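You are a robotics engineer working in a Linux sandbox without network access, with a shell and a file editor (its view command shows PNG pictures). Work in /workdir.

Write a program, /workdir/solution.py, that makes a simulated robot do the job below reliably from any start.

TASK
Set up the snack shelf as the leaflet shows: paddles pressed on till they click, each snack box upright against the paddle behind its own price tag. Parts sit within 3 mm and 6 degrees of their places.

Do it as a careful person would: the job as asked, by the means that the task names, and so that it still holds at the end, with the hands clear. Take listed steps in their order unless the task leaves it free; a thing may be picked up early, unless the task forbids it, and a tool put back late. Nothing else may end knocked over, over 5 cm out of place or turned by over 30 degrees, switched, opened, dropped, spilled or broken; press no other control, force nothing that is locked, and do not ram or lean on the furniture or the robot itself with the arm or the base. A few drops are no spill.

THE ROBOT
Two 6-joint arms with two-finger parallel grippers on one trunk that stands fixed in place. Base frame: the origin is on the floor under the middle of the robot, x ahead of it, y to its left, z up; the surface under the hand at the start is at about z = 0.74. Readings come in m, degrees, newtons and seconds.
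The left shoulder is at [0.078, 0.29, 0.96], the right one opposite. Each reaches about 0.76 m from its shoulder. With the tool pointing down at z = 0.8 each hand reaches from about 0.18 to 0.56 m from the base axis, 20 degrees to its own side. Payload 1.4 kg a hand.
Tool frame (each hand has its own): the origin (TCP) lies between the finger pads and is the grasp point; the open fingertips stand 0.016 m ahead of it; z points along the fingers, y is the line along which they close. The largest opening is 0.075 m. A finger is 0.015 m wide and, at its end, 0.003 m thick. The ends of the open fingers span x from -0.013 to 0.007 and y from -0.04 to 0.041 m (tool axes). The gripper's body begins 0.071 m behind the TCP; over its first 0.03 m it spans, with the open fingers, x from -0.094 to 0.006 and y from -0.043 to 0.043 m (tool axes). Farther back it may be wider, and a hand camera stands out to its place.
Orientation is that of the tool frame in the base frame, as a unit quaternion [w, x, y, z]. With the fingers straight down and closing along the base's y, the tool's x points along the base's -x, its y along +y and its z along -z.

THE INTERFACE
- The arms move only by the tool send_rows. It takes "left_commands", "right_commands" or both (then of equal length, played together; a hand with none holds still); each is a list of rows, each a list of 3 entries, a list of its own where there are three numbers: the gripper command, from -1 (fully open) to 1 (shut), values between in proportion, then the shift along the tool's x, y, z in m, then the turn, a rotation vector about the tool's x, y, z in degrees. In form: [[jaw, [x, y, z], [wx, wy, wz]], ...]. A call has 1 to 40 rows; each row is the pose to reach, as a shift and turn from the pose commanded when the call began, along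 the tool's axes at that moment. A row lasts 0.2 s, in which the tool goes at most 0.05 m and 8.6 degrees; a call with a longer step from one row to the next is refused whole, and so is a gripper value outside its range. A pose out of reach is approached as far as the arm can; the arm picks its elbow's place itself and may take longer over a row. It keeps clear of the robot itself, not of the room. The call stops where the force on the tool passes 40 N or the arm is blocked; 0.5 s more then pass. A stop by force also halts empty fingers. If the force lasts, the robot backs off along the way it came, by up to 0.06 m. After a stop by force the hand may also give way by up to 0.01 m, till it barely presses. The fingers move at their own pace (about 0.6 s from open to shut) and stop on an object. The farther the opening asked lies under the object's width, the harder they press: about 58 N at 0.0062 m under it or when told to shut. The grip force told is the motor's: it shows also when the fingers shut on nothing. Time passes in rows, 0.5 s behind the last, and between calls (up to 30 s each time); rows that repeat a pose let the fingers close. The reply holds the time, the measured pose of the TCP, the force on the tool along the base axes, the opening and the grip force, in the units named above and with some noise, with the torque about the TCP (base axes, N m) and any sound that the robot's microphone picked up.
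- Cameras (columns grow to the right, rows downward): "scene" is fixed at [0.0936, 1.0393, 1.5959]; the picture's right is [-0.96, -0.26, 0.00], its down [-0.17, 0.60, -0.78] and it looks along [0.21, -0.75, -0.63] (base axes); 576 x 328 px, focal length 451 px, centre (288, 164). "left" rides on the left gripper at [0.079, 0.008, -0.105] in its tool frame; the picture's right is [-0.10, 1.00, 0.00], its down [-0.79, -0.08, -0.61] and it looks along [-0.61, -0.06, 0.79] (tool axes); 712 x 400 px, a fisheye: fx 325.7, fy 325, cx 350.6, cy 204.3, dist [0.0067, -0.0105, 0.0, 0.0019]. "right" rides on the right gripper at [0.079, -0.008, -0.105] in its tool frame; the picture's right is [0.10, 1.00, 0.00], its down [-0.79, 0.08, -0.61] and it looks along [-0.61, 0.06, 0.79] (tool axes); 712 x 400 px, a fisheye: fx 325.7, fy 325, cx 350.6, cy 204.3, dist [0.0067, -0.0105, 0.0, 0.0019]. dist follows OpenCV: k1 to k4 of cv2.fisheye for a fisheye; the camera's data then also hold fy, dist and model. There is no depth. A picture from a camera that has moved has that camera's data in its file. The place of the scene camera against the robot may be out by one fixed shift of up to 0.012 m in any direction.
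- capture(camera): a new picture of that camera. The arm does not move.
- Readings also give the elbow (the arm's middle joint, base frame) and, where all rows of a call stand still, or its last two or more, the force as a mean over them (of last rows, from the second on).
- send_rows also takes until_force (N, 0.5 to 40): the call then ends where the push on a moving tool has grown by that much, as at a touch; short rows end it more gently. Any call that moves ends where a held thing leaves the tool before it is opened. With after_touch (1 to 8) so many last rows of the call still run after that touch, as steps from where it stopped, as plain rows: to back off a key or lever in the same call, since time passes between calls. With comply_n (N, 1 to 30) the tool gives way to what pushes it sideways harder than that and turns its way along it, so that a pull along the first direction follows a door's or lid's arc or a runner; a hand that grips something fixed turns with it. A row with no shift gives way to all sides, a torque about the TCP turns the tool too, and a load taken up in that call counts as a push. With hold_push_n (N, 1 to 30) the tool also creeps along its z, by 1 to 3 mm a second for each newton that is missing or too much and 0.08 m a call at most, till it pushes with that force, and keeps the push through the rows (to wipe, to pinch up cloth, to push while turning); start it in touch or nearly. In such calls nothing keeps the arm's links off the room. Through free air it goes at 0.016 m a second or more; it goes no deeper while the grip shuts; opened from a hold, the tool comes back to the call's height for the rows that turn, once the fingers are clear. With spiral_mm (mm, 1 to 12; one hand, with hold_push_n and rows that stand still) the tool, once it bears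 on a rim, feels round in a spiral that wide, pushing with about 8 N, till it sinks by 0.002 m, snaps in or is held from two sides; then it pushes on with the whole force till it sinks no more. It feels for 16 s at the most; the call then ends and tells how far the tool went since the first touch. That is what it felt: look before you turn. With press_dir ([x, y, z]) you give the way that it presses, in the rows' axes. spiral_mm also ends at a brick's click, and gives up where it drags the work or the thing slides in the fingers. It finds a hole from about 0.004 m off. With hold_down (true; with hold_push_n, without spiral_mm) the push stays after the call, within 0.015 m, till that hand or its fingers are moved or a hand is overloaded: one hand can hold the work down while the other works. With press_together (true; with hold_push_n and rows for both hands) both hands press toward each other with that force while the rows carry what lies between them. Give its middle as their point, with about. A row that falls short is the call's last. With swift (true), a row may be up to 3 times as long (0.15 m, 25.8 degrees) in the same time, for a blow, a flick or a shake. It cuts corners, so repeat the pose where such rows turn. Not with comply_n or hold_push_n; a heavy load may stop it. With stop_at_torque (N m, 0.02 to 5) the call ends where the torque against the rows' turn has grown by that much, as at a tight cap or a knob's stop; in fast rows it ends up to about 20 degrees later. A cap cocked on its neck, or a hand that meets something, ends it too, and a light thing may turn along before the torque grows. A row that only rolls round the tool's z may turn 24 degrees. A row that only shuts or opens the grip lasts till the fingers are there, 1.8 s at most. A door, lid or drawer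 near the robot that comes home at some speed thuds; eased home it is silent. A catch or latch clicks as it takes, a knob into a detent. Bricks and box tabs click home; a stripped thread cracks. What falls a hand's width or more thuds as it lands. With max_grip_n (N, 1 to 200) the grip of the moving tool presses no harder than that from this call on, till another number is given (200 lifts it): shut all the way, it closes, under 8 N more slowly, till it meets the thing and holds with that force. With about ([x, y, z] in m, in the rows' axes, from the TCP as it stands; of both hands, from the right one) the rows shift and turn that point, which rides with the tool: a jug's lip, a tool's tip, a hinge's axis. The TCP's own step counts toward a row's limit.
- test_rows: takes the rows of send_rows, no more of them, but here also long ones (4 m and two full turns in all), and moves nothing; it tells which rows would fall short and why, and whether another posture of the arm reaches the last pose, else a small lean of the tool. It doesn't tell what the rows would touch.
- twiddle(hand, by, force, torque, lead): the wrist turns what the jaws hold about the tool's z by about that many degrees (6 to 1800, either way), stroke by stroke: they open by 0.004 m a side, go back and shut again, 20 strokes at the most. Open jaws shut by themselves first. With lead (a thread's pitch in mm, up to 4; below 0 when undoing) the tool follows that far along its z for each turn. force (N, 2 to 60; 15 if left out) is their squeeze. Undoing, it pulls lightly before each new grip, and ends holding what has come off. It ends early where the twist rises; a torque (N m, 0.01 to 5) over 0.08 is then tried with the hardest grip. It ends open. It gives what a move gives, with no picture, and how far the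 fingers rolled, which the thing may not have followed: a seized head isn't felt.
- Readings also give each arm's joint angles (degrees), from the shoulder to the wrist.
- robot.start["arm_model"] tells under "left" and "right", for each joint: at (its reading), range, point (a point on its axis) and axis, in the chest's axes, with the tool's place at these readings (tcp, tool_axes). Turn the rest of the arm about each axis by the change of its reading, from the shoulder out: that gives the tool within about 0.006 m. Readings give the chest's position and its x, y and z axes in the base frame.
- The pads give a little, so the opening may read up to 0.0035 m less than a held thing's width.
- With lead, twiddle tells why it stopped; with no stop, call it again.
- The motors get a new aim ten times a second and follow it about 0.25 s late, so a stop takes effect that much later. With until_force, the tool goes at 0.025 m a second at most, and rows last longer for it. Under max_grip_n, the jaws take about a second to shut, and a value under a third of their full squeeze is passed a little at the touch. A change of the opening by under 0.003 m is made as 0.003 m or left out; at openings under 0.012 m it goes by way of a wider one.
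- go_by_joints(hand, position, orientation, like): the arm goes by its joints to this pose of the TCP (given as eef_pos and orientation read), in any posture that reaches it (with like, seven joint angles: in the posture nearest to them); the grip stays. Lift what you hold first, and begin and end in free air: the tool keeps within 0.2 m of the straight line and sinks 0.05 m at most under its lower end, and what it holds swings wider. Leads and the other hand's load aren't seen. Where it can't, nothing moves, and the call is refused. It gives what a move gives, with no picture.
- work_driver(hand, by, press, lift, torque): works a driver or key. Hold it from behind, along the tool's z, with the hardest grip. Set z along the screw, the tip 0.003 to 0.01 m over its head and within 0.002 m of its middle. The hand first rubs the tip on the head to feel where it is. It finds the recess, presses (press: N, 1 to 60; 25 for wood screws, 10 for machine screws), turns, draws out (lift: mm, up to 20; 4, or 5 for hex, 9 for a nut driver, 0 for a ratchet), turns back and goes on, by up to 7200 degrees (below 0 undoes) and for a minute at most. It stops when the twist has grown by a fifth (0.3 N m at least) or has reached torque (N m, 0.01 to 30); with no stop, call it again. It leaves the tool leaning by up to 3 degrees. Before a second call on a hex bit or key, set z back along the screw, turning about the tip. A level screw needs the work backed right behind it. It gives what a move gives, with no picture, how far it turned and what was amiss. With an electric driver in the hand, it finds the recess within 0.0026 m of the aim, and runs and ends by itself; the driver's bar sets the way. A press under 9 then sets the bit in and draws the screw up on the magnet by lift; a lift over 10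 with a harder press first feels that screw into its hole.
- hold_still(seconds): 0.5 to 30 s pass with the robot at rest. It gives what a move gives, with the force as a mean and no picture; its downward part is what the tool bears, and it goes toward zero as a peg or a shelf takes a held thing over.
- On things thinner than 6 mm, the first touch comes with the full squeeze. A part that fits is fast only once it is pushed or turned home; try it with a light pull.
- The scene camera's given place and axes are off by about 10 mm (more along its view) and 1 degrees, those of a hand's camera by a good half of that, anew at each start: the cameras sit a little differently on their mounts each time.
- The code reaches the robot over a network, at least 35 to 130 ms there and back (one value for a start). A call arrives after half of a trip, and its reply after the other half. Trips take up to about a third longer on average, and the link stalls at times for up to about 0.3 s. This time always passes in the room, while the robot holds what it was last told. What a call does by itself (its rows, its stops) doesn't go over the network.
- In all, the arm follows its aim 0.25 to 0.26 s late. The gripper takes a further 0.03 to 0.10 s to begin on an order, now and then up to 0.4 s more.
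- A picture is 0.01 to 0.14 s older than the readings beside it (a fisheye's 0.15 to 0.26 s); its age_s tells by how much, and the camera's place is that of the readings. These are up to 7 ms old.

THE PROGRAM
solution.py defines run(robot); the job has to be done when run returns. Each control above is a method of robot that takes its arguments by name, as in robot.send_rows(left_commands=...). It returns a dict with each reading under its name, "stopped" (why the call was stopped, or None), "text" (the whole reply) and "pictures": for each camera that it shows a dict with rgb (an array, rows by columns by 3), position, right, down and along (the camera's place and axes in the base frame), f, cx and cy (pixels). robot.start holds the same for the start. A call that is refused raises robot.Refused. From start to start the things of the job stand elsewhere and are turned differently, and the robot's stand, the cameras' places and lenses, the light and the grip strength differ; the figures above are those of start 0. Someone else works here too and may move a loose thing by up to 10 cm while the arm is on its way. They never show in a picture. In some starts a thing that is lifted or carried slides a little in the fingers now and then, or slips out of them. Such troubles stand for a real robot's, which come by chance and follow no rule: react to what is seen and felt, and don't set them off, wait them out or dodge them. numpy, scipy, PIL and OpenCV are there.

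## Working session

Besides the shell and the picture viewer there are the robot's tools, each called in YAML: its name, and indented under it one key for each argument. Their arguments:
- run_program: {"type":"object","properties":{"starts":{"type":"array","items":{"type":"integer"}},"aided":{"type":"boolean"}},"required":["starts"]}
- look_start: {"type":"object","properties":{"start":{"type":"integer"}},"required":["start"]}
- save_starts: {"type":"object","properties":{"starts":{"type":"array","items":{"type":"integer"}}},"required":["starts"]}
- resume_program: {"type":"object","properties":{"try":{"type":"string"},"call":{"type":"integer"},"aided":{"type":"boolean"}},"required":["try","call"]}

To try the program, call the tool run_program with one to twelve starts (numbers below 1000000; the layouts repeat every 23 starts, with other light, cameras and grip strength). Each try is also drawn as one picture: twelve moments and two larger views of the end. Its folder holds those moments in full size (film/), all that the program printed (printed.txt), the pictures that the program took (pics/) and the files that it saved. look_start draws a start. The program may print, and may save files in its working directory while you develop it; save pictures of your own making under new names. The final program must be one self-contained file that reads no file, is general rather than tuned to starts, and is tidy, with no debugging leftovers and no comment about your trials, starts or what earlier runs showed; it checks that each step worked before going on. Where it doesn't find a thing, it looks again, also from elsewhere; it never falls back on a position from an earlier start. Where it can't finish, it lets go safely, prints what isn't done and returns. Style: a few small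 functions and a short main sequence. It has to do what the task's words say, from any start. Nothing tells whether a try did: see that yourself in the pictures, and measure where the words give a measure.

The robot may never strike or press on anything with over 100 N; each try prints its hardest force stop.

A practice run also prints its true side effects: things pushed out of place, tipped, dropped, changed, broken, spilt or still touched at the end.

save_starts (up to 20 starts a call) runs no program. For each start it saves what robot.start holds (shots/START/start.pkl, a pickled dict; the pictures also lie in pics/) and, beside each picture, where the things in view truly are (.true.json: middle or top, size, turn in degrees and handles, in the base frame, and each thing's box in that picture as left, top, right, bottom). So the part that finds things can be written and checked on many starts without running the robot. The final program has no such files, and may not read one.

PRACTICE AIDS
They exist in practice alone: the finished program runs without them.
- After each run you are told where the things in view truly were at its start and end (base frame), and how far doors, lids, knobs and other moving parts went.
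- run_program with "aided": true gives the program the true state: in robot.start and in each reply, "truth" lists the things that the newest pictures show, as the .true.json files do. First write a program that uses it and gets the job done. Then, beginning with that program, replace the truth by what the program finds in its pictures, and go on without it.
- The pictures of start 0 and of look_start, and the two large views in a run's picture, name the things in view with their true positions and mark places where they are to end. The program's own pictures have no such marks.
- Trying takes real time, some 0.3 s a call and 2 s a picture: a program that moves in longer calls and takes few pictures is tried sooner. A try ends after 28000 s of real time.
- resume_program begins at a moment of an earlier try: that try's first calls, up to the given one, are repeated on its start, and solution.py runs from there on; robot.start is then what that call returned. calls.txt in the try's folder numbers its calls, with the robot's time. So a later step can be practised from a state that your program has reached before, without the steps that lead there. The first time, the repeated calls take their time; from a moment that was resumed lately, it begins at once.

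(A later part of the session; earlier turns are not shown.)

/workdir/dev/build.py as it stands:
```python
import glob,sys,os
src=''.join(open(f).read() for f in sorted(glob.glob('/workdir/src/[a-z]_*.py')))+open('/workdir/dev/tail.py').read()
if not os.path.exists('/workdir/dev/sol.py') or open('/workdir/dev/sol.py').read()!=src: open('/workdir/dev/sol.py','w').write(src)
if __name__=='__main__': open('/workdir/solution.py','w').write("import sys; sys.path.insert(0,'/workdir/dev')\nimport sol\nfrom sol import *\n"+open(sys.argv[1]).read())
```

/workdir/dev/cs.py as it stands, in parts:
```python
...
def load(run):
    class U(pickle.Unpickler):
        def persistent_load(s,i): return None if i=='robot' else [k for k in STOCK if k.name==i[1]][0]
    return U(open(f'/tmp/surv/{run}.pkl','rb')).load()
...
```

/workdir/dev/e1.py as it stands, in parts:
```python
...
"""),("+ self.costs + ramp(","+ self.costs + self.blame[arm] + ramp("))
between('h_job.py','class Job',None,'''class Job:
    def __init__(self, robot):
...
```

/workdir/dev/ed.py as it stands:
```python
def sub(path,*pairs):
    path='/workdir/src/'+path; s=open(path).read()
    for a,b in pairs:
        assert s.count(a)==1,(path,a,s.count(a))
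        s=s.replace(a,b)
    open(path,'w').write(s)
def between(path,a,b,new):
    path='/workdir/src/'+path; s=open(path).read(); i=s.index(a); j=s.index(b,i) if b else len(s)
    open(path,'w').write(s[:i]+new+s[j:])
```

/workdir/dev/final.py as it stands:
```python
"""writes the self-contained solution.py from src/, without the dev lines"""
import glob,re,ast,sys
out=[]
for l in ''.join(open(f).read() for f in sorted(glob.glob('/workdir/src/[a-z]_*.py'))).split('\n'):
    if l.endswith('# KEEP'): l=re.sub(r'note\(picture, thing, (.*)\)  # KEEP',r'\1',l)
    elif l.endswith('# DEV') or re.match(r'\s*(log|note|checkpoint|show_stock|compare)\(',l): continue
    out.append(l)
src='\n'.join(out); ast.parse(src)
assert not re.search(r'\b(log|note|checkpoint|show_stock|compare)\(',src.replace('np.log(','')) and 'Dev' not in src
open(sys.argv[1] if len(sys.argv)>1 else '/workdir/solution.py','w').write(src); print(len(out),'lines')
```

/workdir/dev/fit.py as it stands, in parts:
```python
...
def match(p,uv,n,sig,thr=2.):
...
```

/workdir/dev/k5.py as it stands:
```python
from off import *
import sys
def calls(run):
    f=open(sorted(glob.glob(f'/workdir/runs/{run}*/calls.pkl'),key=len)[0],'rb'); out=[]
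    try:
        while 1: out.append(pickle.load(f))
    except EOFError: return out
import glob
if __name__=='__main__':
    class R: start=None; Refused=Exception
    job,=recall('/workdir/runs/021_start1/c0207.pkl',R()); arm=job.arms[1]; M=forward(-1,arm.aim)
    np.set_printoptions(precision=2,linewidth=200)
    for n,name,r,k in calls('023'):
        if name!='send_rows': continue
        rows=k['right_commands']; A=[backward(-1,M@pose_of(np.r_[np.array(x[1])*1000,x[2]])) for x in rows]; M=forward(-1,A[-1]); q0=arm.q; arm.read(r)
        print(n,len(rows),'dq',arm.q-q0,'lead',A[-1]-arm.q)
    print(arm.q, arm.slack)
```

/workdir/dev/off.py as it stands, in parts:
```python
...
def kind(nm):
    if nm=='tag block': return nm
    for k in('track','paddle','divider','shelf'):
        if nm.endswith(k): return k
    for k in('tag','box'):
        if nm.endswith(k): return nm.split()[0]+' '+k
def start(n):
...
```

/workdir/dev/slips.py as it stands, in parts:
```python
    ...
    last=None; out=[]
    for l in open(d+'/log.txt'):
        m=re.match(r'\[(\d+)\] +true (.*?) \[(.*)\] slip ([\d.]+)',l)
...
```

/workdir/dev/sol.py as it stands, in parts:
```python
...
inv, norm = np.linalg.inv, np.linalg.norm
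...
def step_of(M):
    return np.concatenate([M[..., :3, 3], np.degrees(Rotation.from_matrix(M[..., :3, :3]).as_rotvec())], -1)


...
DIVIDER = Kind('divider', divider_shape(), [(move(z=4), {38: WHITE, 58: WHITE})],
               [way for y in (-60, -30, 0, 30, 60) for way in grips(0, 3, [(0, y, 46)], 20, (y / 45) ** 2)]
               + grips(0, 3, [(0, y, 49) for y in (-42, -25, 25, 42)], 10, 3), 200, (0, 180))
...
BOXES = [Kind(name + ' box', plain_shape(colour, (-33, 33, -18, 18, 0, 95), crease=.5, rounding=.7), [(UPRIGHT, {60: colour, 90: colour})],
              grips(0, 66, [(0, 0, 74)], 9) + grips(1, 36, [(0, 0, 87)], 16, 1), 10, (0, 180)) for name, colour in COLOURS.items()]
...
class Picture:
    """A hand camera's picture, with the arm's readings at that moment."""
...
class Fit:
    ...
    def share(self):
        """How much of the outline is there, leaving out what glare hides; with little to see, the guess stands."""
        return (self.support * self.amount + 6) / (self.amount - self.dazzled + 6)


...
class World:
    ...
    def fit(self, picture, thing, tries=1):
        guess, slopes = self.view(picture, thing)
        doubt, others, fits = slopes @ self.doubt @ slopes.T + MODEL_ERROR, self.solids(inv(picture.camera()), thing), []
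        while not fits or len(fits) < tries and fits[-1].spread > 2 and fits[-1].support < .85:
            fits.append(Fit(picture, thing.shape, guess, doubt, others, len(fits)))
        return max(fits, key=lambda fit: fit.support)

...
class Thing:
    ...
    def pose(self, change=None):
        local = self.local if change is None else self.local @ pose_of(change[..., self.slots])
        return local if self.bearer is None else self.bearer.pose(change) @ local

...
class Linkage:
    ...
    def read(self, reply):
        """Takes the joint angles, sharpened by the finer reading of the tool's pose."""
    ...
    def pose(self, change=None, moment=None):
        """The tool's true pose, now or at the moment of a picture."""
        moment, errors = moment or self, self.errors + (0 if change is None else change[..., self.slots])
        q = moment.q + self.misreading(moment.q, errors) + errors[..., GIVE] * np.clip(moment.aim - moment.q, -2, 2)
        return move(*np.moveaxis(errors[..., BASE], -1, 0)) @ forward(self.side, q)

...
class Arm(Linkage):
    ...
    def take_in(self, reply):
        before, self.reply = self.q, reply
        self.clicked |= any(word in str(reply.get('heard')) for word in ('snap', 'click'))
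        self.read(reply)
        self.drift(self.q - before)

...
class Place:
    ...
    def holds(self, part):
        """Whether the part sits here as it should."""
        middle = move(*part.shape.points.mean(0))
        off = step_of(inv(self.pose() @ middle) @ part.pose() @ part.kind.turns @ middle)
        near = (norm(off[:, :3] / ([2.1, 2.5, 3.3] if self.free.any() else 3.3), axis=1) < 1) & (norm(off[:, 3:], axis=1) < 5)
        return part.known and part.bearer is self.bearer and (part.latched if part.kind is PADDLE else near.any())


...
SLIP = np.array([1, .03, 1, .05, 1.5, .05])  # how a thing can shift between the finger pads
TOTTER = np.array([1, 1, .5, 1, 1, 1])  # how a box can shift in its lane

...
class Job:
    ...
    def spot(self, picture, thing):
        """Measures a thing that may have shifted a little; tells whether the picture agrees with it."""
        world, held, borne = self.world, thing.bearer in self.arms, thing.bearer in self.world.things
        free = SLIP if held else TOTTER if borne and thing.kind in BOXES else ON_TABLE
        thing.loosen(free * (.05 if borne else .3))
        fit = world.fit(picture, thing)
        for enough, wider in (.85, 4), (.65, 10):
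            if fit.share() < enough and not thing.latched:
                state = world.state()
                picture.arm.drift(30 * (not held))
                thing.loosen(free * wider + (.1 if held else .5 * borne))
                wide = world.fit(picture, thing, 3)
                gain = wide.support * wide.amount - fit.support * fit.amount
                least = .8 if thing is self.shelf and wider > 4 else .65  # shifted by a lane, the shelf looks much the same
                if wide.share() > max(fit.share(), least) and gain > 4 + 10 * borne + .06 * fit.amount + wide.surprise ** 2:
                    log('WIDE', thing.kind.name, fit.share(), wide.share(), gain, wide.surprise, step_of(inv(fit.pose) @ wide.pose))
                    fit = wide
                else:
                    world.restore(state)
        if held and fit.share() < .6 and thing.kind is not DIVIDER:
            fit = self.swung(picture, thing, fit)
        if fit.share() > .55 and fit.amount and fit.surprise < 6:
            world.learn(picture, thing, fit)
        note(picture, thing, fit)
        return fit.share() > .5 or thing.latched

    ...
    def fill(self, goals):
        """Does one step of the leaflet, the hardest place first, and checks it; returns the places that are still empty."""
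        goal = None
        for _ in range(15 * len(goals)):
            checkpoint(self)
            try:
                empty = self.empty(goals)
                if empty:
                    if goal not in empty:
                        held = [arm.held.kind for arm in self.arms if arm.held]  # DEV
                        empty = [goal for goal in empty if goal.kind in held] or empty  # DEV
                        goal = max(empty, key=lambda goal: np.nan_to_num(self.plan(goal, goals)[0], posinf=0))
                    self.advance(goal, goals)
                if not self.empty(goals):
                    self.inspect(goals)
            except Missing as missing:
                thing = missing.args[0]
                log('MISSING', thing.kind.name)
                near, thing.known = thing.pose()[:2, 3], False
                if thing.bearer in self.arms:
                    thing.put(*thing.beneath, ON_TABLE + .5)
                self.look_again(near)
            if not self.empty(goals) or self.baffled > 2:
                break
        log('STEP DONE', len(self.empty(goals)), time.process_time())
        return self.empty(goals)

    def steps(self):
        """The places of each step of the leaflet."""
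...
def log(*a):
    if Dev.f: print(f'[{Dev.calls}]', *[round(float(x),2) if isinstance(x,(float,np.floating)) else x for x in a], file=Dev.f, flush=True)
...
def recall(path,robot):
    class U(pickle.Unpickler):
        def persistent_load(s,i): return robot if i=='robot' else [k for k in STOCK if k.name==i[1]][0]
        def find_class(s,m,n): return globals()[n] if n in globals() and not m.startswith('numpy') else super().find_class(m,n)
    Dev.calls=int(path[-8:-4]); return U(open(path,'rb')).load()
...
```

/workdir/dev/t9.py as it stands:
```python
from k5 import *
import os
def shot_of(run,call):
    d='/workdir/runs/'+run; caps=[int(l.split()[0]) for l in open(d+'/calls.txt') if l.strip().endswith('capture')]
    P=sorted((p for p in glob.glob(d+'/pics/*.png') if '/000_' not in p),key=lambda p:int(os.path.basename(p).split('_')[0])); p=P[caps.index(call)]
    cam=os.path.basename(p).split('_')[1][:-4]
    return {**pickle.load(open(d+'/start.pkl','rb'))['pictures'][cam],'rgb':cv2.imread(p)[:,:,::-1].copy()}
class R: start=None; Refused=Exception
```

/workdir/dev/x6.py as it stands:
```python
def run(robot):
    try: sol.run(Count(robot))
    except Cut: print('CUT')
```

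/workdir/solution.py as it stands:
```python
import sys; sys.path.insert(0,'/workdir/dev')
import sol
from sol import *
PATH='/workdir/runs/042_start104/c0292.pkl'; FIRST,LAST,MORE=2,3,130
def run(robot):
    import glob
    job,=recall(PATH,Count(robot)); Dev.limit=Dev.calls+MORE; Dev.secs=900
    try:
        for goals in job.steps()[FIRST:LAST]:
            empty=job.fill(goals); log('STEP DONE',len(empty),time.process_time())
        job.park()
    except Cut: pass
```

```bash
cd /workdir; ./sm 045 | sed 's/<[0-9]* miss [^>]*>//g'; ./lg 045_start104 292 430 "CHECKP|STOCK|ERR|fit [^d]|moved|EVENT" | cut -c1-150
```

```text
045_start104 | 292:diL3(13)hh 303> 305>s | 320:diR3h 329>ss !!358:MISSING divider LOOK358 -divider -divider CUT end422
[292] PLAN divider 13.2 left 3 to [ 541.9 -115.6 12.2]
[295] fit divider 0.94 n35 s1.0
[297] fit divider 0.85 n20 s0.3
[297] hover miss [-1.3 1.7 -1.3 -0.2 0.1 -0. ]
[299] fit divider 0.82 n20 s0.1
[299] hover miss [-1.5 1.1 -0.8 -0.2 -0.3 0.3]
[301] grip [ 3.7 0. 0.6 0.1 0.3 -0.1] 1.9 53.5
[303] fit divider 0.61 n50 s1.5
[303] PLAN divider 7.8 left False to [ 541. -114.9 12.1]
[305] fit divider 0.90 n69 s1.4
[305] WIDE divider 0.65 0.95 21.62 2.72 [ 0.9 10.4 -14.6 7.7 -0.6 -0. ]
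[305] fit divider 0.95 n58 s2.7
[305] PLAN divider 16.3 left False to [ 540.9 -114.2 12.1]
[307] fit divider 0.81 n51 s0.3
[307] fit divider 0.98 n59 s0.7
[309] WIDE shelf 0.75 0.9 25.96 0.86 [ 0.6 -0.5 1. 0.1 -0.3 0.7]
[309] fit divider 0.93 n48 s0.6
[310] above [ 0. 2.2 -4.1 0.3 0.5 0.2]
[311] above [-2.9 0.3 -4.8 0.4 0.2 -0.2]
[312] above [-1.8 -0.9 -3. 0.3 0.1 0.1]
[313] sunk 0 [-4. 0.9 29.5 3.3 0.8 -0.1] 0.32
[314] sunk 0 [-0.6 5.2 15.8 3.4 0.9 0.5] -1.11
[315] sunk 0 [ 2.2 -1.6 9.5 -0.9 0. -0.2] 10.81
[316] fit divider 0.00 n0 s0.0
[316] seen [ 2.3 -0.1 10.6 -1.1 -0.2 0.1] [ 2.5 0.1 12.3]
[320] fit divider 0.46 n9 s0.4
[320] released [ 0. -0. -0.1 -0.1 0. -0. ]
[320] PLAN divider 0.0 right 3 to [ 455.2 -139. 12.6]
[323] fit divider 0.97 n97 s1.3
[325] fit divider 0.86 n101 s1.3
[325] hover miss [ 0.2 -1.2 0.9 -0.4 -0.2 -0.2]
[327] grip [ 0.6 -0.1 0.4 0.1 0.2 -0.2] 2.1 53.7
[329] fit divider 1.00 n54 s0.6
[329] PLAN divider 0.0 right False to [ 453.5 -140.1 12.6]
[331] fit divider 0.36 n107 s0.2
[331] fit divider 1.00 n53 s0.3
[333] fit divider 0.33 n114 s0.2
[333] WIDE shelf 0.69 0.82 35.99 1.87 [ 1.9 -2. -2.2 0. 0.3 -0.3]
[333] fit divider 1.00 n53 s0.3
[334] above [-0.4 -1. -0. -0.1 -0.3 0.1]
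[335] sunk 0 [-1. -4.5 36.3 2.9 -0.1 -0.1] 6.78
[337] sunk 1 [-1.9 -2.5 24.1 1.8 0.4 -0.3] -3.74
[338] sunk 0 [-2.3 -2.3 21.3 2. 0.5 -0.3] 5.23
[340] sunk 1 [-1.8 -1. 21.4 2.1 0.5 0.3] 5.11
[341] fit divider 0.34 n119 s0.5
[341] fit divider 1.00 n54 s0.4
[341] seen [ 0.6 -1.7 20.1 2.2 0.4 0.2] [ 0.9 1.8 23.3]
[344] fit divider 0.39 n107 s0.4
[344] fit divider 1.00 n54 s0.3
[346] fit divider 0.36 n115 s0.5
[346] fit divider 1.00 n54 s0.2
[347] sunk 0 [-0.1 1.6 27.1 2.7 0. -0.1] -2.15
[348] sunk 0 [-0.3 0.2 15.6 2.6 0.2 -0.2] -1.4
[349] sunk 0 [-0.1 -0.2 0.2 1.6 0.2 -0.4] 2.58
[350] fit divider 0.39 n114 s0.7
[350] fit divider 1.00 n49 s0.7
[350] seen [-0.4 1.1 -0.3 1.5 0.2 -0.1] [0.5 1.1 2. ]
[354] fit divider 1.00 n110 s3.2
[354] released [-1. -0. -0. 0. 0.1 -0. ]
[356] fit divider 0.95 n57 s1.5
[356] fit divider 0.42 n86 s0.5
[356] INSPECT [-0.8 0. 0.1] [ 0. -0. -0.1]
[358] fit divider 0.77 n82 s1.3
[358] fit divider 0.41 n35 s0.3
[358] INSPECT [-0.7 0.1 0.3] [ 0. -0. -0.1]
[358] MISSING divider
[358] LOOK AGAIN [ 542.9 -116.5]
[422] CUT OFF
```

```bash
cd /workdir; cat > /tmp/e.py <<'EOF'
from ed import *
sub('h_job.py',
("TOTTER = np.array([1, 1, .5, 1, 1, 1])  # how a box can shift in its lane","TOTTER = np.array([1, 1, .8, .8, 1, 1])  # how a tall part can sit amiss on the shelf"),
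("TOTTER if borne and thing.kind in BOXES else","TOTTER if borne and thing.kind in (DIVIDER, *BOXES) else"))
EOF
dev/py /tmp/e.py; dev/py build.py x6.py
cat > /tmp/t.py <<'EOF'
from t9 import *
import sol,re
def test(run,ck,call,name,tag=''):
    R.start=pickle.load(open(f'/workdir/runs/{run}/start.pkl','rb'))
    job,=recall(f'/workdir/runs/{run}/c{ck:04}.pkl',R)
    c=[c for c in calls(run) if c[0]==call][0]
    arm=[a for a in job.arms if a.name==c[3]['camera']][0]
    pic=Picture(arm,shot_of(run,call),True)
    out=[]
    for part in [t for t in job.world.things if t.kind.name==name and t.bearer is job.shelf]:
        before=part.pose(); f0=job.world.fit(pic,part)
        ok=job.spot(pic,part); f=job.world.fit(pic,part); s=step_of(inv(before)@part.pose())
        if norm(s)>1 or not ok or tag: out.append((ok,round(f0.share(),2),round(f.share(),2),round(f.amount),s))
    if out: print(run,call,*out)
    return 1
n_=0
for d in sorted(glob.glob('/workdir/runs/03[5-6]_*')+glob.glob('/workdir/runs/042_*')):
    cur=None
    for l in open(d+'/log.txt'):
        m=re.match(r'\[(\d+)\] +(.*)',l)
        if not m: continue
        n,t=int(m[1]),m[2]
        p=re.match(r'PLAN (\w+) ',t)
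        if p: cur=p[1]=='divider'
        if t.startswith(('released','STEP DONE')) and cur and os.path.exists(d+f'/c{n:04}.pkl'):
            try: n_+=test(d.split('/')[-1],n,n,'divider')
            except Exception as e: print(d,n,repr(e))
print(n_,'tested')
EOF
timeout 500 dev/py /tmp/t.py; ls runs/045_start104 | grep pkl | tr '\n' ' '; head -3 runs/045_start104/calls.txt; ls runs/045_start104/pics | head -3
```

```text
35 tested
c0292.pkl c0303.pkl c0305.pkl c0320.pkl c0329.pkl calls.pkl obs.pkl start.pkl 1 0.8 s go_by_joints
2 1.5 s go_by_joints
3 3.3 s send_rows
335_right.json
335_right.png
338_left.json
```

```bash
cd /workdir; cat > /tmp/t.py <<'EOF'
from t9 import *
run='045_start104'; d='/workdir/runs/'+run
C=calls(run); caps=[c[0] for c in C if c[1]=='capture']
P=sorted(glob.glob(d+'/pics/*.png'),key=lambda p:int(os.path.basename(p).split('_')[0]))
print(len(caps),len(P))
start=pickle.load(open('/workdir/runs/042_start104/start.pkl','rb')); R.start=start
for call in 331,333,341,350,356,358:
    job,=recall(d+'/c0329.pkl',R)
    arm=job.arms[1]
    for c in C:
        if 329<c[0]<=call and c[1]!='capture': arm.take_in({**c[2],'text':''})
    arm.aim=arm.q
    p=P[caps.index(call)+len(P)-len(caps)]
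    pic=Picture(arm,{**start['pictures']['right'],'rgb':cv2.imread(p)[:,:,::-1].copy()},True)
    if call>350: arm.held.known=False
    print(call,os.path.basename(p),job.spot(pic,job.shelf),end=' ')
    part=[t for t in job.stock[DIVIDER] if t.bearer is job.shelf][0]
    before=part.local; ok=job.spot(pic,part); f=job.world.fit(pic,part)
    print(ok,round(f.share(),2),round(f.amount),step_of(inv(before)@part.local),[g.holds(part) for g in job.steps()[2]])
EOF
dev/py /tmp/t.py
```

```text
51 52
331 376_right.png True True 0.97 109 [  2.3 -16.    4.3  -5.9   4.7   0.8] [np.False_, np.False_]
333 378_right.png True True 0.88 105 [ 2.5 -1.1  2.2 -5.3  5.9  1.5] [np.False_, np.False_]
341 387_right.png True True 0.88 115 [ 3.1 -9.8  2.9 -7.   6.1 -0.1] [np.False_, np.False_]
350 396_right.png True False 0.39 113 [ 0.  0.  0.  0. -0.  0.] [np.False_, np.True_]
356 403_right.png True True 0.95 86 [  1.4 -14.3   4.6  -5.2   4.7   1.5] [np.False_, np.False_]
358 405_right.png True True 0.81 35 [ 5.6 -6.6  2.6 -2.2  5.4  3.8] [np.False_, np.False_]
```

```bash
cd /workdir; dev/py final.py; awk 'length>140' solution.py; python3 -c "import ast;ast.parse(open('solution.py').read())"; python3 -m pyflakes solution.py 2>&1 | head; cp solution.py keep/solution_046.py
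```

```text
1625 lines
python3.13: No module named pyflakes
```

run_program:
  starts: [200,201,202,203,204,205]

```text
start 200: the program ran to its end; ended at 4484 s after 1595 calls; force stops 0; side effects: none; picture: runs/046_start200/film.png
truly, at the start (base frame, m): spare snack shelf middle [0.55, 0.013, 0.775], turned -74.0 degrees; lane divider middle [0.408, -0.19, 0.775], turned -98.0 degrees; lane divider middle [0.402, -0.234, 0.775], turned -98.0 degrees; pusher track middle [0.305, 0.147, 0.755], turned -15.0 degrees; yellow price tag middle [0.485, -0.327, 0.761], turned -93.0 degrees; yellow oat bites box middle [0.353, 0.336, 0.787], turned -96.0 degrees; pusher track middle [0.471, 0.246, 0.755], turned -76.0 degrees; red price tag middle [0.413, -0.323, 0.761], turned -93.0 degrees; red raisins box middle [0.608, 0.384, 0.787], turned -91.0 degrees; pusher track middle [0.476, 0.352, 0.755], turned -94.0 degrees; green price tag middle [0.449, -0.325, 0.761], turned -93.0 degrees; green apple chips box middle [0.447, -0.465, 0.787], turned 56.0 degrees; pusher paddle middle [0.623, -0.348, 0.777], turned -124.0 degrees; pusher paddle middle [0.553, -0.273, 0.777], turned -111.0 degrees; pusher paddle middle [0.573, -0.434, 0.777], turned -118.0 degrees; tag block middle [0.449, -0.325, 0.747], turned -93.0 degrees
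truly, at the end (base frame, m): spare snack shelf middle [0.551, 0.013, 0.775], turned -74.0 degrees; lane divider middle [0.568, -0.029, 0.783], turned -74.0 degrees; lane divider middle [0.376, -0.049, 0.741], turned -61.0 degrees; pusher track middle [0.565, -0.001, 0.775], turned -73.0 degrees; yellow price tag middle [0.441, 0.076, 0.775], turned -74.0 degrees; yellow oat bites box middle [0.353, 0.336, 0.787], turned -96.0 degrees; pusher track middle [0.53, 0.101, 0.767], turned -73.0 degrees; red price tag middle [0.467, -0.012, 0.775], turned -73.0 degrees; red raisins box middle [0.561, 0.411, 0.787], turned -176.0 degrees; pusher track middle [0.58, -0.072, 0.767], turned -75.0 degrees; green price tag middle [0.492, -0.098, 0.775], turned -74.0 degrees; green apple chips box middle [0.447, -0.465, 0.787], turned 56.0 degrees; pusher paddle middle [0.625, 0.016, 0.814], turned -74.0 degrees; pusher paddle middle [0.639, -0.056, 0.804], turned -74.0 degrees; pusher paddle middle [0.589, 0.119, 0.804], turned -72.0 degrees; tag block middle [0.45, -0.325, 0.747], turned -94.0 degrees
Not in place: yellow box, red box, green box

start 201: the program ran to its end; ended at 738 s after 353 calls; force stops 0; side effects: none; picture: runs/046_start201/film.png
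truly, at the start (base frame, m): spare snack shelf middle [0.539, -0.048, 0.775], turned -92.0 degrees; lane divider middle [0.451, -0.231, 0.775], turned -82.0 degrees; lane divider middle [0.457, -0.274, 0.775], turned -82.0 degrees; pusher track middle [0.519, 0.142, 0.755], turned 85.0 degrees; yellow price tag middle [0.452, -0.36, 0.761], turned -87.0 degrees; yellow oat bites box middle [0.527, 0.292, 0.787], turned -118.0 degrees; pusher track middle [0.487, 0.216, 0.755], turned -90.0 degrees; red price tag middle [0.38, -0.363, 0.761], turned -87.0 degrees; red raisins box middle [0.643, 0.389, 0.787], turned 94.0 degrees; pusher track middle [0.273, 0.178, 0.755], turned 29.0 degrees; green price tag middle [0.416, -0.361, 0.761], turned -87.0 degrees; green apple chips box middle [0.311, -0.43, 0.787], turned 60.0 degrees; pusher paddle middle [0.64, -0.438, 0.753], turned -130.0 degrees; pusher paddle middle [0.617, -0.347, 0.777], turned -93.0 degrees; pusher paddle middle [0.454, -0.493, 0.777], turned -89.0 degrees; tag block middle [0.416, -0.361, 0.747], turned -87.0 degrees
truly, at the end (base frame, m): spare snack shelf middle [0.539, -0.048, 0.775], turned -92.0 degrees; lane divider middle [0.451, -0.231, 0.775], turned -82.0 degrees; lane divider middle [0.457, -0.274, 0.775], turned -82.0 degrees; pusher track middle [0.54, -0.138, 0.767], turned -92.0 degrees; yellow price tag middle [0.452, -0.36, 0.761], turned -87.0 degrees; yellow oat bites box middle [0.534, 0.298, 0.787], turned -118.0 degrees; pusher track middle [0.548, 0.042, 0.767], turned -92.0 degrees; red price tag middle [0.38, -0.363, 0.761], turned -87.0 degrees; red raisins box middle [0.643, 0.389, 0.787], turned 94.0 degrees; pusher track middle [0.544, -0.049, 0.767],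 turned -92.0 degrees; green price tag middle [0.416, -0.361, 0.761], turned -87.0 degrees; green apple chips box middle [0.311, -0.43, 0.787], turned 60.0 degrees; pusher paddle middle [0.609, 0.04, 0.804], turned -91.0 degrees; pusher paddle middle [0.617, -0.347, 0.777], turned -93.0 degrees; pusher paddle middle [0.454, -0.493, 0.777], turned -89.0 degrees; tag block middle [0.416, -0.361, 0.747], turned -87.0 degrees
Not in place: paddle, paddle, divider, divider, yellow tag, red tag, green tag, yellow box, red box, green box

start 202: the program ran to its end; ended at 1144 s after 495 calls; force stops 0; side effects: none; picture: runs/046_start202/film.png
truly, at the start (base frame, m): spare snack shelf middle [0.524, 0.143, 0.775], turned -71.0 degrees; lane divider middle [0.593, -0.058, 0.775], turned -99.0 degrees; lane divider middle [0.587, -0.102, 0.775], turned -99.0 degrees; pusher track middle [0.288, 0.158, 0.755], turned -171.0 degrees; yellow price tag middle [0.378, -0.141, 0.761], turned -89.0 degrees; yellow oat bites box middle [0.313, 0.492, 0.787], turned -4.0 degrees; pusher track middle [0.419, 0.378, 0.755], turned -121.0 degrees; red price tag middle [0.306, -0.142, 0.761], turned -89.0 degrees; red raisins box middle [0.467, 0.519, 0.787], turned -109.0 degrees; pusher track middle [0.559, 0.51, 0.755], turned -11.0 degrees; green price tag middle [0.342, -0.141, 0.761], turned -89.0 degrees; green apple chips box middle [0.385, -0.338, 0.787], turned 147.0 degrees; pusher paddle middle [0.633, -0.207, 0.753], turned 88.0 degrees; pusher paddle middle [0.517, -0.196, 0.777], turned -107.0 degrees; pusher paddle middle [0.549, -0.333, 0.753], turned -94.0 degrees; tag block middle [0.342, -0.141, 0.747], turned -89.0 degrees
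truly, at the end (base frame, m): spare snack shelf middle [0.524, 0.143, 0.775], turned -71.0 degrees; lane divider middle [0.515, 0.188, 0.783], turned -71.0 degrees; lane divider middle [0.543, 0.102, 0.783], turned -71.0 degrees; pusher track middle [0.558, 0.06, 0.767], turned -72.0 degrees; yellow price tag middle [0.412, 0.201, 0.775], turned -72.0 degrees; yellow oat bites box middle [0.528, 0.24, 0.813], turned -70.0 degrees; pusher track middle [0.529, 0.145, 0.767], turned -72.0 degrees; red price tag middle [0.441, 0.116, 0.775], turned -71.0 degrees; red raisins box middle [0.558, 0.154, 0.813], turned -70.0 degrees; pusher track middle [0.5, 0.23, 0.767], turned -71.0 degrees; green price tag middle [0.47, 0.029, 0.775], turned -71.0 degrees; green apple chips box middle [0.586, 0.069, 0.813], turned 108.0 degrees; pusher paddle middle [0.587, 0.164, 0.804], turned -71.0 degrees; pusher paddle middle [0.558, 0.25, 0.804], turned -71.0 degrees; tag block middle [0.34, -0.138, 0.747], turned -89.0 degrees
truly, parts that move: deposit bin drawer slides from 0 (shut) to 260 (open) mm: 0 at the start, 0 to 0 on the way, 0 at the end
The shelf is set up.

start 203: the program ran to its end; ended at 1170 s after 496 calls; force stops 0; side effects: none; picture: runs/046_start203/film.png
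truly, at the start (base frame, m): spare snack shelf middle [0.441, -0.041, 0.775], turned -92.0 degrees; lane divider middle [0.35, -0.223, 0.775], turned -96.0 degrees; lane divider middle [0.346, -0.267, 0.775], turned -96.0 degrees; pusher track middle [0.587, -0.098, 0.755], turned 7.0 degrees; yellow price tag middle [0.323, -0.339, 0.761], turned -66.0 degrees; yellow oat bites box middle [0.465, 0.281, 0.787], turned -120.0 degrees; pusher track middle [0.264, -0.066, 0.755], turned -157.0 degrees; red price tag middle [0.257, -0.367, 0.761], turned -66.0 degrees; red raisins box middle [0.549, 0.306, 0.787], turned -55.0 degrees; pusher track middle [0.352, 0.171, 0.755], turned 64.0 degrees; green price tag middle [0.29, -0.353, 0.761], turned -66.0 degrees; green apple chips box middle [0.394, -0.463, 0.787], turned -80.0 degrees; pusher paddle middle [0.613, -0.414, 0.753], turned 45.0 degrees; pusher paddle middle [0.566, -0.305, 0.777], turned -126.0 degrees; pusher paddle middle [0.509, -0.456, 0.777], turned -89.0 degrees; divider rack middle [0.348, -0.245, 0.75], turned -6.0 degrees
truly, at the end (base frame, m): spare snack shelf middle [0.441, -0.041, 0.775], turned -92.0 degrees; lane divider middle [0.445, -0.086, 0.783], turned -92.0 degrees; lane divider middle [0.448, 0.004, 0.783], turned -92.0 degrees; pusher track middle [0.447, -0.041, 0.767], turned -93.0 degrees; yellow price tag middle [0.357, 0.051, 0.775], turned -92.0 degrees; yellow oat bites box middle [0.479, 0.049, 0.813], turned -91.0 degrees; pusher track middle [0.444, -0.131, 0.767], turned -92.0 degrees; red price tag middle [0.354, -0.037, 0.775], turned -92.0 degrees; red raisins box middle [0.476, -0.042, 0.813], turned -91.0 degrees; pusher track middle [0.45, 0.049,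 0.767], turned -93.0 degrees; green price tag middle [0.351, -0.128, 0.775], turned -92.0 degrees; green apple chips box middle [0.474, -0.132, 0.813], turned -91.0 degrees; pusher paddle middle [0.505, -0.133, 0.804], turned -91.0 degrees; tag block middle [0.296, -0.35, 0.747], turned -68.0 degrees; divider rack middle [0.348, -0.247, 0.75], turned -6.0 degrees
The shelf is set up.

start 204: the program ran to its end; ended at 909 s after 396 calls; force stops 0; side effects: none; picture: runs/046_start204/film.png
truly, at the start (base frame, m): spare snack shelf middle [0.477, 0.054, 0.775], turned -100.0 degrees; lane divider middle [0.378, -0.142, 0.775], turned -95.0 degrees; lane divider middle [0.374, -0.186, 0.775], turned -95.0 degrees; pusher track middle [0.409, 0.243, 0.755], turned -91.0 degrees; yellow price tag middle [0.451, -0.266, 0.761], turned -84.0 degrees; yellow oat bites box middle [0.418, 0.39, 0.787], turned -115.0 degrees; pusher track middle [0.42, 0.307, 0.755], turned -93.0 degrees; red price tag middle [0.379, -0.274, 0.761], turned -84.0 degrees; red raisins box middle [0.472, 0.505, 0.787], turned -63.0 degrees; pusher track middle [0.274, 0.499, 0.755], turned -32.0 degrees; green price tag middle [0.415, -0.27, 0.761], turned -84.0 degrees; green apple chips box middle [0.314, -0.295, 0.787], turned -115.0 degrees; pusher paddle middle [0.63, -0.263, 0.777], turned -70.0 degrees; pusher paddle middle [0.571, -0.196, 0.777], turned -87.0 degrees; pusher paddle middle [0.528, -0.38, 0.753], turned -161.0 degrees; tag block middle [0.415, -0.27, 0.747], turned -84.0 degrees
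truly, at the end (base frame, m): spare snack shelf middle [0.477, 0.054, 0.775], turned -100.0 degrees; lane divider middle [0.49, 0.097, 0.783], turned -100.0 degrees; lane divider middle [0.475, 0.009, 0.783], turned -100.0 degrees; pusher track middle [0.467, -0.036, 0.767], turned -100.0 degrees; yellow price tag middle [0.406, 0.157, 0.775], turned 81.0 degrees; yellow oat bites box middle [0.527, 0.135, 0.813], turned -100.0 degrees; pusher track middle [0.498, 0.142, 0.767], turned -100.0 degrees; red price tag middle [0.391, 0.068, 0.775], turned -100.0 degrees; red raisins box middle [0.512, 0.048, 0.813], turned -101.0 degrees; pusher track middle [0.482, 0.053, 0.767], turned -100.0 degrees; green price tag middle [0.375, -0.021, 0.775], turned -100.0 degrees; green apple chips box middle [0.496, -0.042, 0.813], turned -100.0 degrees; pusher paddle middle [0.527, -0.047, 0.804], turned -100.0 degrees; tag block middle [0.413, -0.269, 0.747], turned -84.0 degrees; divider rack middle [0.376, -0.163, 0.75], turned -5.0 degrees
The shelf is set up.

start 205: the program ran to its end; ended at 1115 s after 440 calls; force stops 0; side effects: none; picture: runs/046_start205/film.png
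truly, at the start (base frame, m): spare snack shelf middle [0.477, 0.005, 0.775], turned -92.0 degrees; lane divider middle [0.385, -0.189, 0.775], turned -93.0 degrees; lane divider middle [0.382, -0.233, 0.775], turned -93.0 degrees; pusher track middle [0.491, 0.204, 0.755], turned -105.0 degrees; yellow price tag middle [0.397, -0.3, 0.761], turned -84.0 degrees; yellow oat bites box middle [0.392, 0.464, 0.787], turned 162.0 degrees; pusher track middle [0.259, 0.212, 0.755], turned 159.0 degrees; red price tag middle [0.325, -0.308, 0.761], turned -84.0 degrees; red raisins box middle [0.573, 0.415, 0.787], turned -57.0 degrees; pusher track middle [0.435, 0.324, 0.755], turned -95.0 degrees; green price tag middle [0.361, -0.304, 0.761], turned -84.0 degrees; green apple chips box middle [0.339, -0.434, 0.787], turned -134.0 degrees; pusher paddle middle [0.629, -0.326, 0.753], turned 117.0 degrees; pusher paddle middle [0.454, -0.306, 0.777], turned -95.0 degrees; pusher paddle middle [0.503, -0.433, 0.753], turned -135.0 degrees; tag block middle [0.361, -0.304, 0.747], turned -84.0 degrees
truly, at the end (base frame, m): spare snack shelf middle [0.477, 0.005, 0.775], turned -92.0 degrees; lane divider middle [0.481, -0.04, 0.783], turned -92.0 degrees; lane divider middle [0.484, 0.05, 0.783], turned -92.0 degrees; pusher track middle [0.48, -0.085, 0.767], turned -93.0 degrees; yellow price tag middle [0.393, 0.097, 0.775], turned -92.0 degrees; yellow oat bites box middle [0.516, 0.093, 0.813], turned 88.0 degrees; pusher track middle [0.486, 0.095, 0.767], turned -92.0 degrees; red price tag middle [0.39, 0.007, 0.775], turned -92.0 degrees; red raisins box middle [0.513, 0.005, 0.813], turned -92.0 degrees; pusher track middle [0.483, 0.005, 0.767],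 turned -93.0 degrees; green price tag middle [0.387, -0.083, 0.775], turned -92.0 degrees; green apple chips box middle [0.51, -0.086, 0.813], turned -91.0 degrees; tag block middle [0.366, -0.304, 0.747], turned -84.0 degrees; divider rack middle [0.383, -0.213, 0.75], turned -4.0 degrees
The shelf is set up.
```

```bash
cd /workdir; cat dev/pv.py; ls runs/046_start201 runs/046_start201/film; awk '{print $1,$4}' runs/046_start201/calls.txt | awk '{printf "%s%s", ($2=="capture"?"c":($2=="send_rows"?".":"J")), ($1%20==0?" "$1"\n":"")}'
```

```text
"""pv.py RUN t0 t1 cols scale [crop] [step]: the program's own pictures between two calls -> v/a.png"""
import sys,glob,os,cv2,numpy as np
d=glob.glob(f'/workdir/runs/{sys.argv[1]}')[0]; a,b,cols,sc=int(sys.argv[2]),int(sys.argv[3]),int(sys.argv[4]),float(sys.argv[5])
c=eval(sys.argv[6]) if len(sys.argv)>6 else (0,0,712,400); step=int(sys.argv[7]) if len(sys.argv)>7 else 1
caps=[int(l.split()[0]) for l in open(d+'/calls.txt') if l.strip().endswith('capture')]
P=sorted((p for p in glob.glob(d+'/pics/*.png') if '/000_' not in p),key=lambda p:int(os.path.basename(p).split('_')[0]))
print(len(caps),len(P)); ims=[]
for k,p in [(k,p) for k,p in zip(caps,P) if a<=k<=b][::step]:
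    im=cv2.resize(cv2.imread(p)[c[1]:c[3],c[0]:c[2]],None,fx=sc,fy=sc,interpolation=cv2.INTER_AREA); cv2.putText(im,f'{k}{os.path.basename(p).split("_")[1][0]}',(3,16),0,.55,(255,0,255),2); ims.append(im)
ims+=[ims[0]*0]*(-len(ims)%cols); cv2.imwrite('/workdir/v/a.png',np.vstack([np.hstack(ims[i:i+cols]) for i in range(0,len(ims),cols)]))
runs/046_start201:
calls.txt
film
film.png
pics
printed.txt
solution.py

runs/046_start201/film:
00_0s.png
01_25s.png
02_46s.png
03_102s.png
04_131s.png
05_205s.png
06_244s.png
07_312s.png
08_394s.png
09_490s.png
10_603s.png
11_738s.png
JJ..c.c.c.c.c.c.c.c. 20
c.c..c.c.c.c.c.c.c.c 40
.c.c..c.c.c.c.c.c.c. 60
c.c.c..c.c.c.c.c.c.c 80
.c.c.c..c.c....c.c.. 100
.c.c..c....c...c..c. 120
c...c.c..c.c...c..c. 140
c.c.c.c...c.c..c.c.. 160
.c..c.c...c.c..c.c.. 180
.c.c.c.c.c...c.c.c.c 200
...c..c.c...c.c.c..c 220
......c.c.c.c.c.c.c. 240
c.c.c.c..c.c.c.c.c.c 260
.c.c.c.c..c.c.c.c.c. 280
c.c.c.c.c..c.c.c.c.c 300
.c.c.c.c.c..c.c.c.c. 320
c.c.c.c.c.c..c.c.c.c 340
.c.c.c.c.c.c.
```

View /workdir/runs/046_start201/film.png

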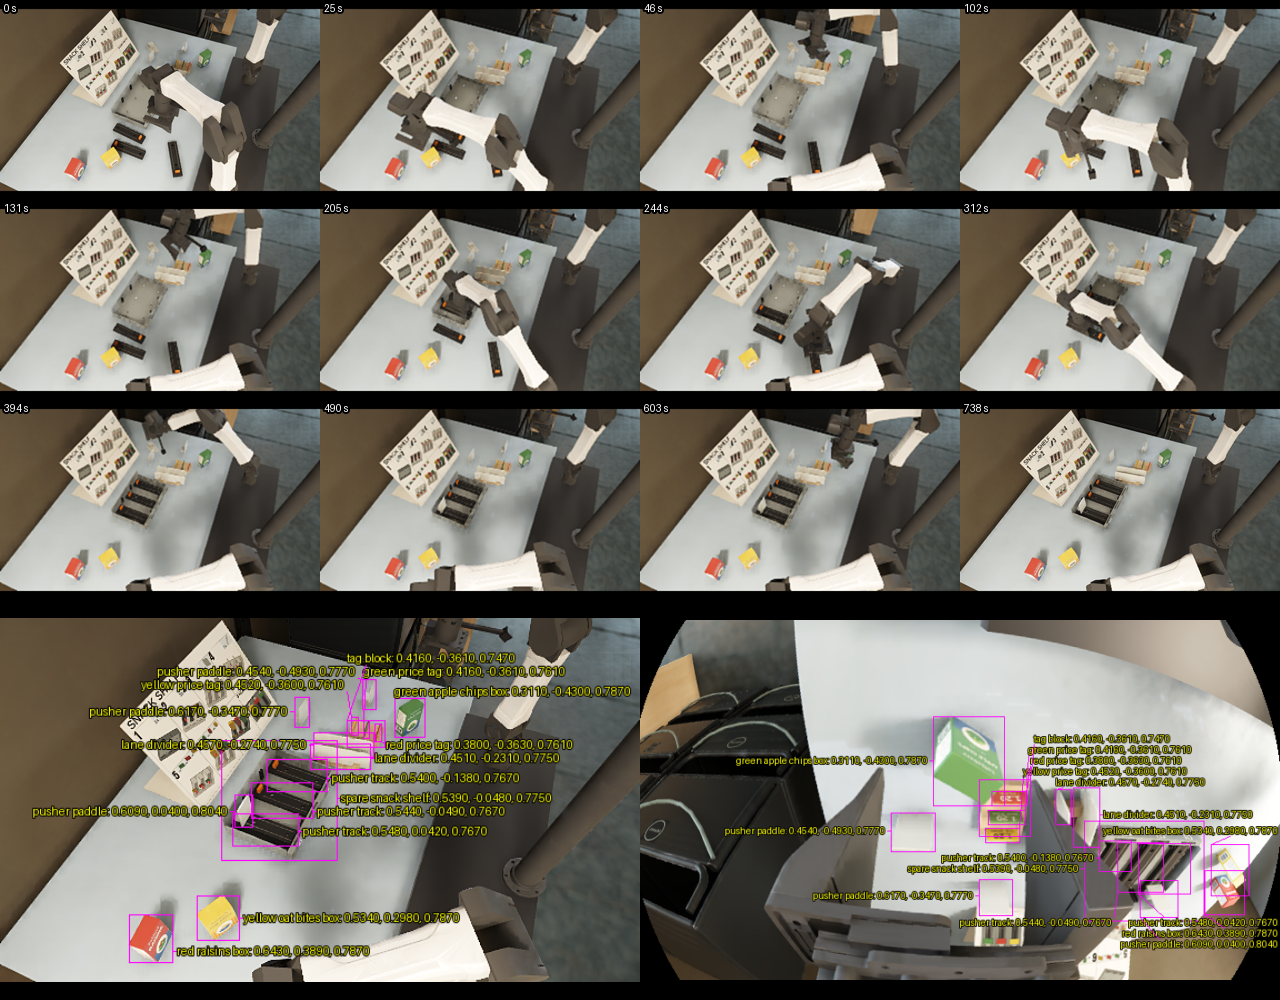

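```bash
cd /workdir; dev/py pv.py 046_start201 24 43 3 0.62
```

```text
149 149
```

View /workdir/v/a.png

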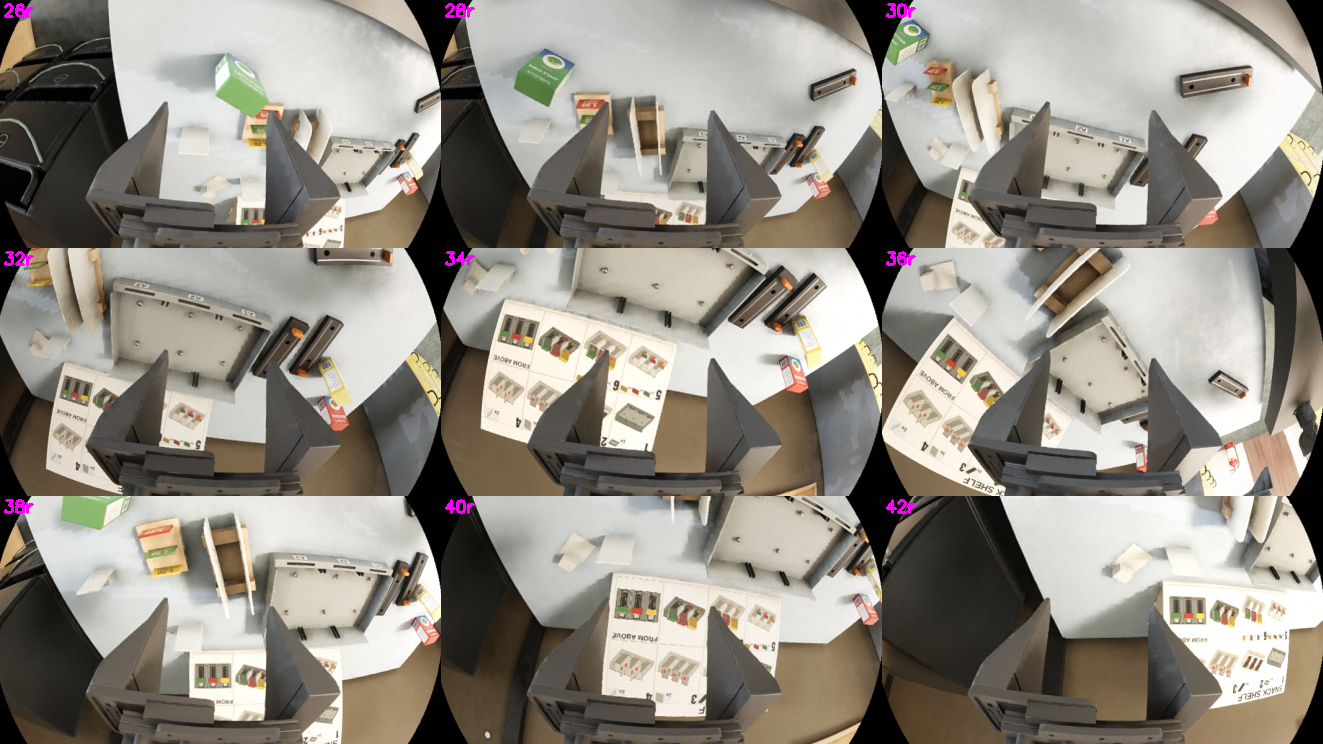

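```bash
cd /workdir; cat dev/rp.py; cat dev/k5.py | head -20; cat runs/046_start201/pics/$(ls runs/046_start201/pics | grep right.json | sed -n 3p)
```

```text
"""replay the survey of a run offline: rp.py RUN [RUN...]"""
from off import *
import sys,glob,json,os,re
from k5 import calls
class Replay:
    Refused=Exception
    def __init__(s,run):
        s.d=d=glob.glob(f'/workdir/runs/{run}')[0]; s.calls=calls(run+'/.'[:0]) if 0 else []
        f=open(d+'/calls.pkl','rb')
        try:
            while 1: s.calls.append(pickle.load(f))
        except EOFError: pass
        s.n=int(d.split('start')[1]); s.start=pickle.load(open(d+'/start.pkl' if os.path.exists(d+'/start.pkl') else f'/workdir/shots/{s.n}/start.pkl','rb'))
        s.pics=sorted((p for p in glob.glob(d+'/pics/*.png') if '/000_' not in p),key=lambda p:int(os.path.basename(p).split('_')[0])); s.i=s.k=0
    def capture(s,camera):
        while s.calls[s.i][1]!='capture': s.i+=1
        s.i+=1; p=s.pics[s.k]; s.k+=1; assert camera in os.path.basename(p)
        return {'pictures':{camera:{**s.start['pictures'][camera],'rgb':cv2.imread(p)[:,:,::-1].copy()}}}
    def send_rows(s,**k):
        if s.calls[s.i][1]=='capture': return {**s.calls[s.i-1][2],'text':''}
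        s.i+=1
        if 'hand' not in k:
            while s.calls[s.i][1]=='send_rows' and list(k)[0] in s.calls[s.i][3]: s.i+=1
        return {**s.calls[s.i-1][2],'text':''}
    go_by_joints=send_rows
def layout(n):
    import p1
    return [({'block':'tag block','tag':c+' tag','box':c+' box'}.get(k,k),M) for k,c,M in p1.layout(n%23)]
def survey(run,full=True):
    if run.isdigit():
        r=type('R',(),dict(n=int(run),start=pickle.load(open(f'/workdir/shots/{run}/start.pkl','rb')))); job=Job(r); L=sv.pics(r.n)
        def look_from(a,views):
            P=[]
            for l in L:
                if l[1]==a.name and l[2]=='survey': a.q,a.aim,a.gap=l[3:6]; P.append(Picture(a,l[6]))
            return P
        job.look_from=look_from
        for a in job.arms: a.resume=int
    else: r=Replay(run); job=Job(r)
    keep={}
    job.look_again=int; ts=job.take_stock
    def take_stock(p): keep['p']=p; return ts(p) if full else True
    job.take_stock=take_stock; job.survey(); [vars(job).pop(k,0) for k in ("take_stock","look_from")]; return r,job,keep['p']
if __name__=='__main__':
    for run in sys.argv[1:]:
        t0=time.process_time(); r,job,P=survey(run); tr=layout(r.n); out=[]
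        G=np.eye(4) if not job.shelf.known else job.shelf.pose()@inv([M for k,M in tr if k=='shelf'][0])
        for k,ts in job.stock.items():
            for t in ts:
                if not t.known: out.append('MISS:'+k.name); continue
                c=[G@M@T for kk,M in tr if kk==k.name for T in k.turns]
                e=step_of(inv(np.array(c))@t.pose()) if c else np.zeros((1,6)); e=e[norm(e,axis=1).argmin()]
                out.append(f'{k.name[:2]}{t.note[1]*100:.0f}'+(f'!({norm(e[:3]):.0f},{norm(e[3:]):.0f})' if norm(e)>9 else ''))
        print(run,*out,f'{time.process_time()-t0:.0f}s',flush=True)
from off import *
import sys
def calls(run):
    f=open(sorted(glob.glob(f'/workdir/runs/{run}*/calls.pkl'),key=len)[0],'rb'); out=[]
    try:
        while 1: out.append(pickle.load(f))
    except EOFError: return out
import glob
if __name__=='__main__':
    class R: start=None; Refused=Exception
    job,=recall('/workdir/runs/021_start1/c0207.pkl',R()); arm=job.arms[1]; M=forward(-1,arm.aim)
    np.set_printoptions(precision=2,linewidth=200)
    for n,name,r,k in calls('023'):
        if name!='send_rows': continue
        rows=k['right_commands']; A=[backward(-1,M@pose_of(np.r_[np.array(x[1])*1000,x[2]])) for x in rows]; M=forward(-1,A[-1]); q0=arm.q; arm.read(r)
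        print(n,len(rows),'dq',arm.q-q0,'lead',A[-1]-arm.q)
    print(arm.q, arm.slack)
{"position": [0.1819, -0.2674, 1.0623], "right": [-0.103, 0.9945, 0.0199], "down": [0.7783, 0.0681, 0.6244], "along": [0.6195, 0.0798, -0.7809], "f": 325.7, "cx": 350.6, "cy": 204.3, "fy": 325.0, "dist": [0.0067, -0.0105, 0.0, 0.0019], "model": "fisheye", "age_s": 0.181}
```

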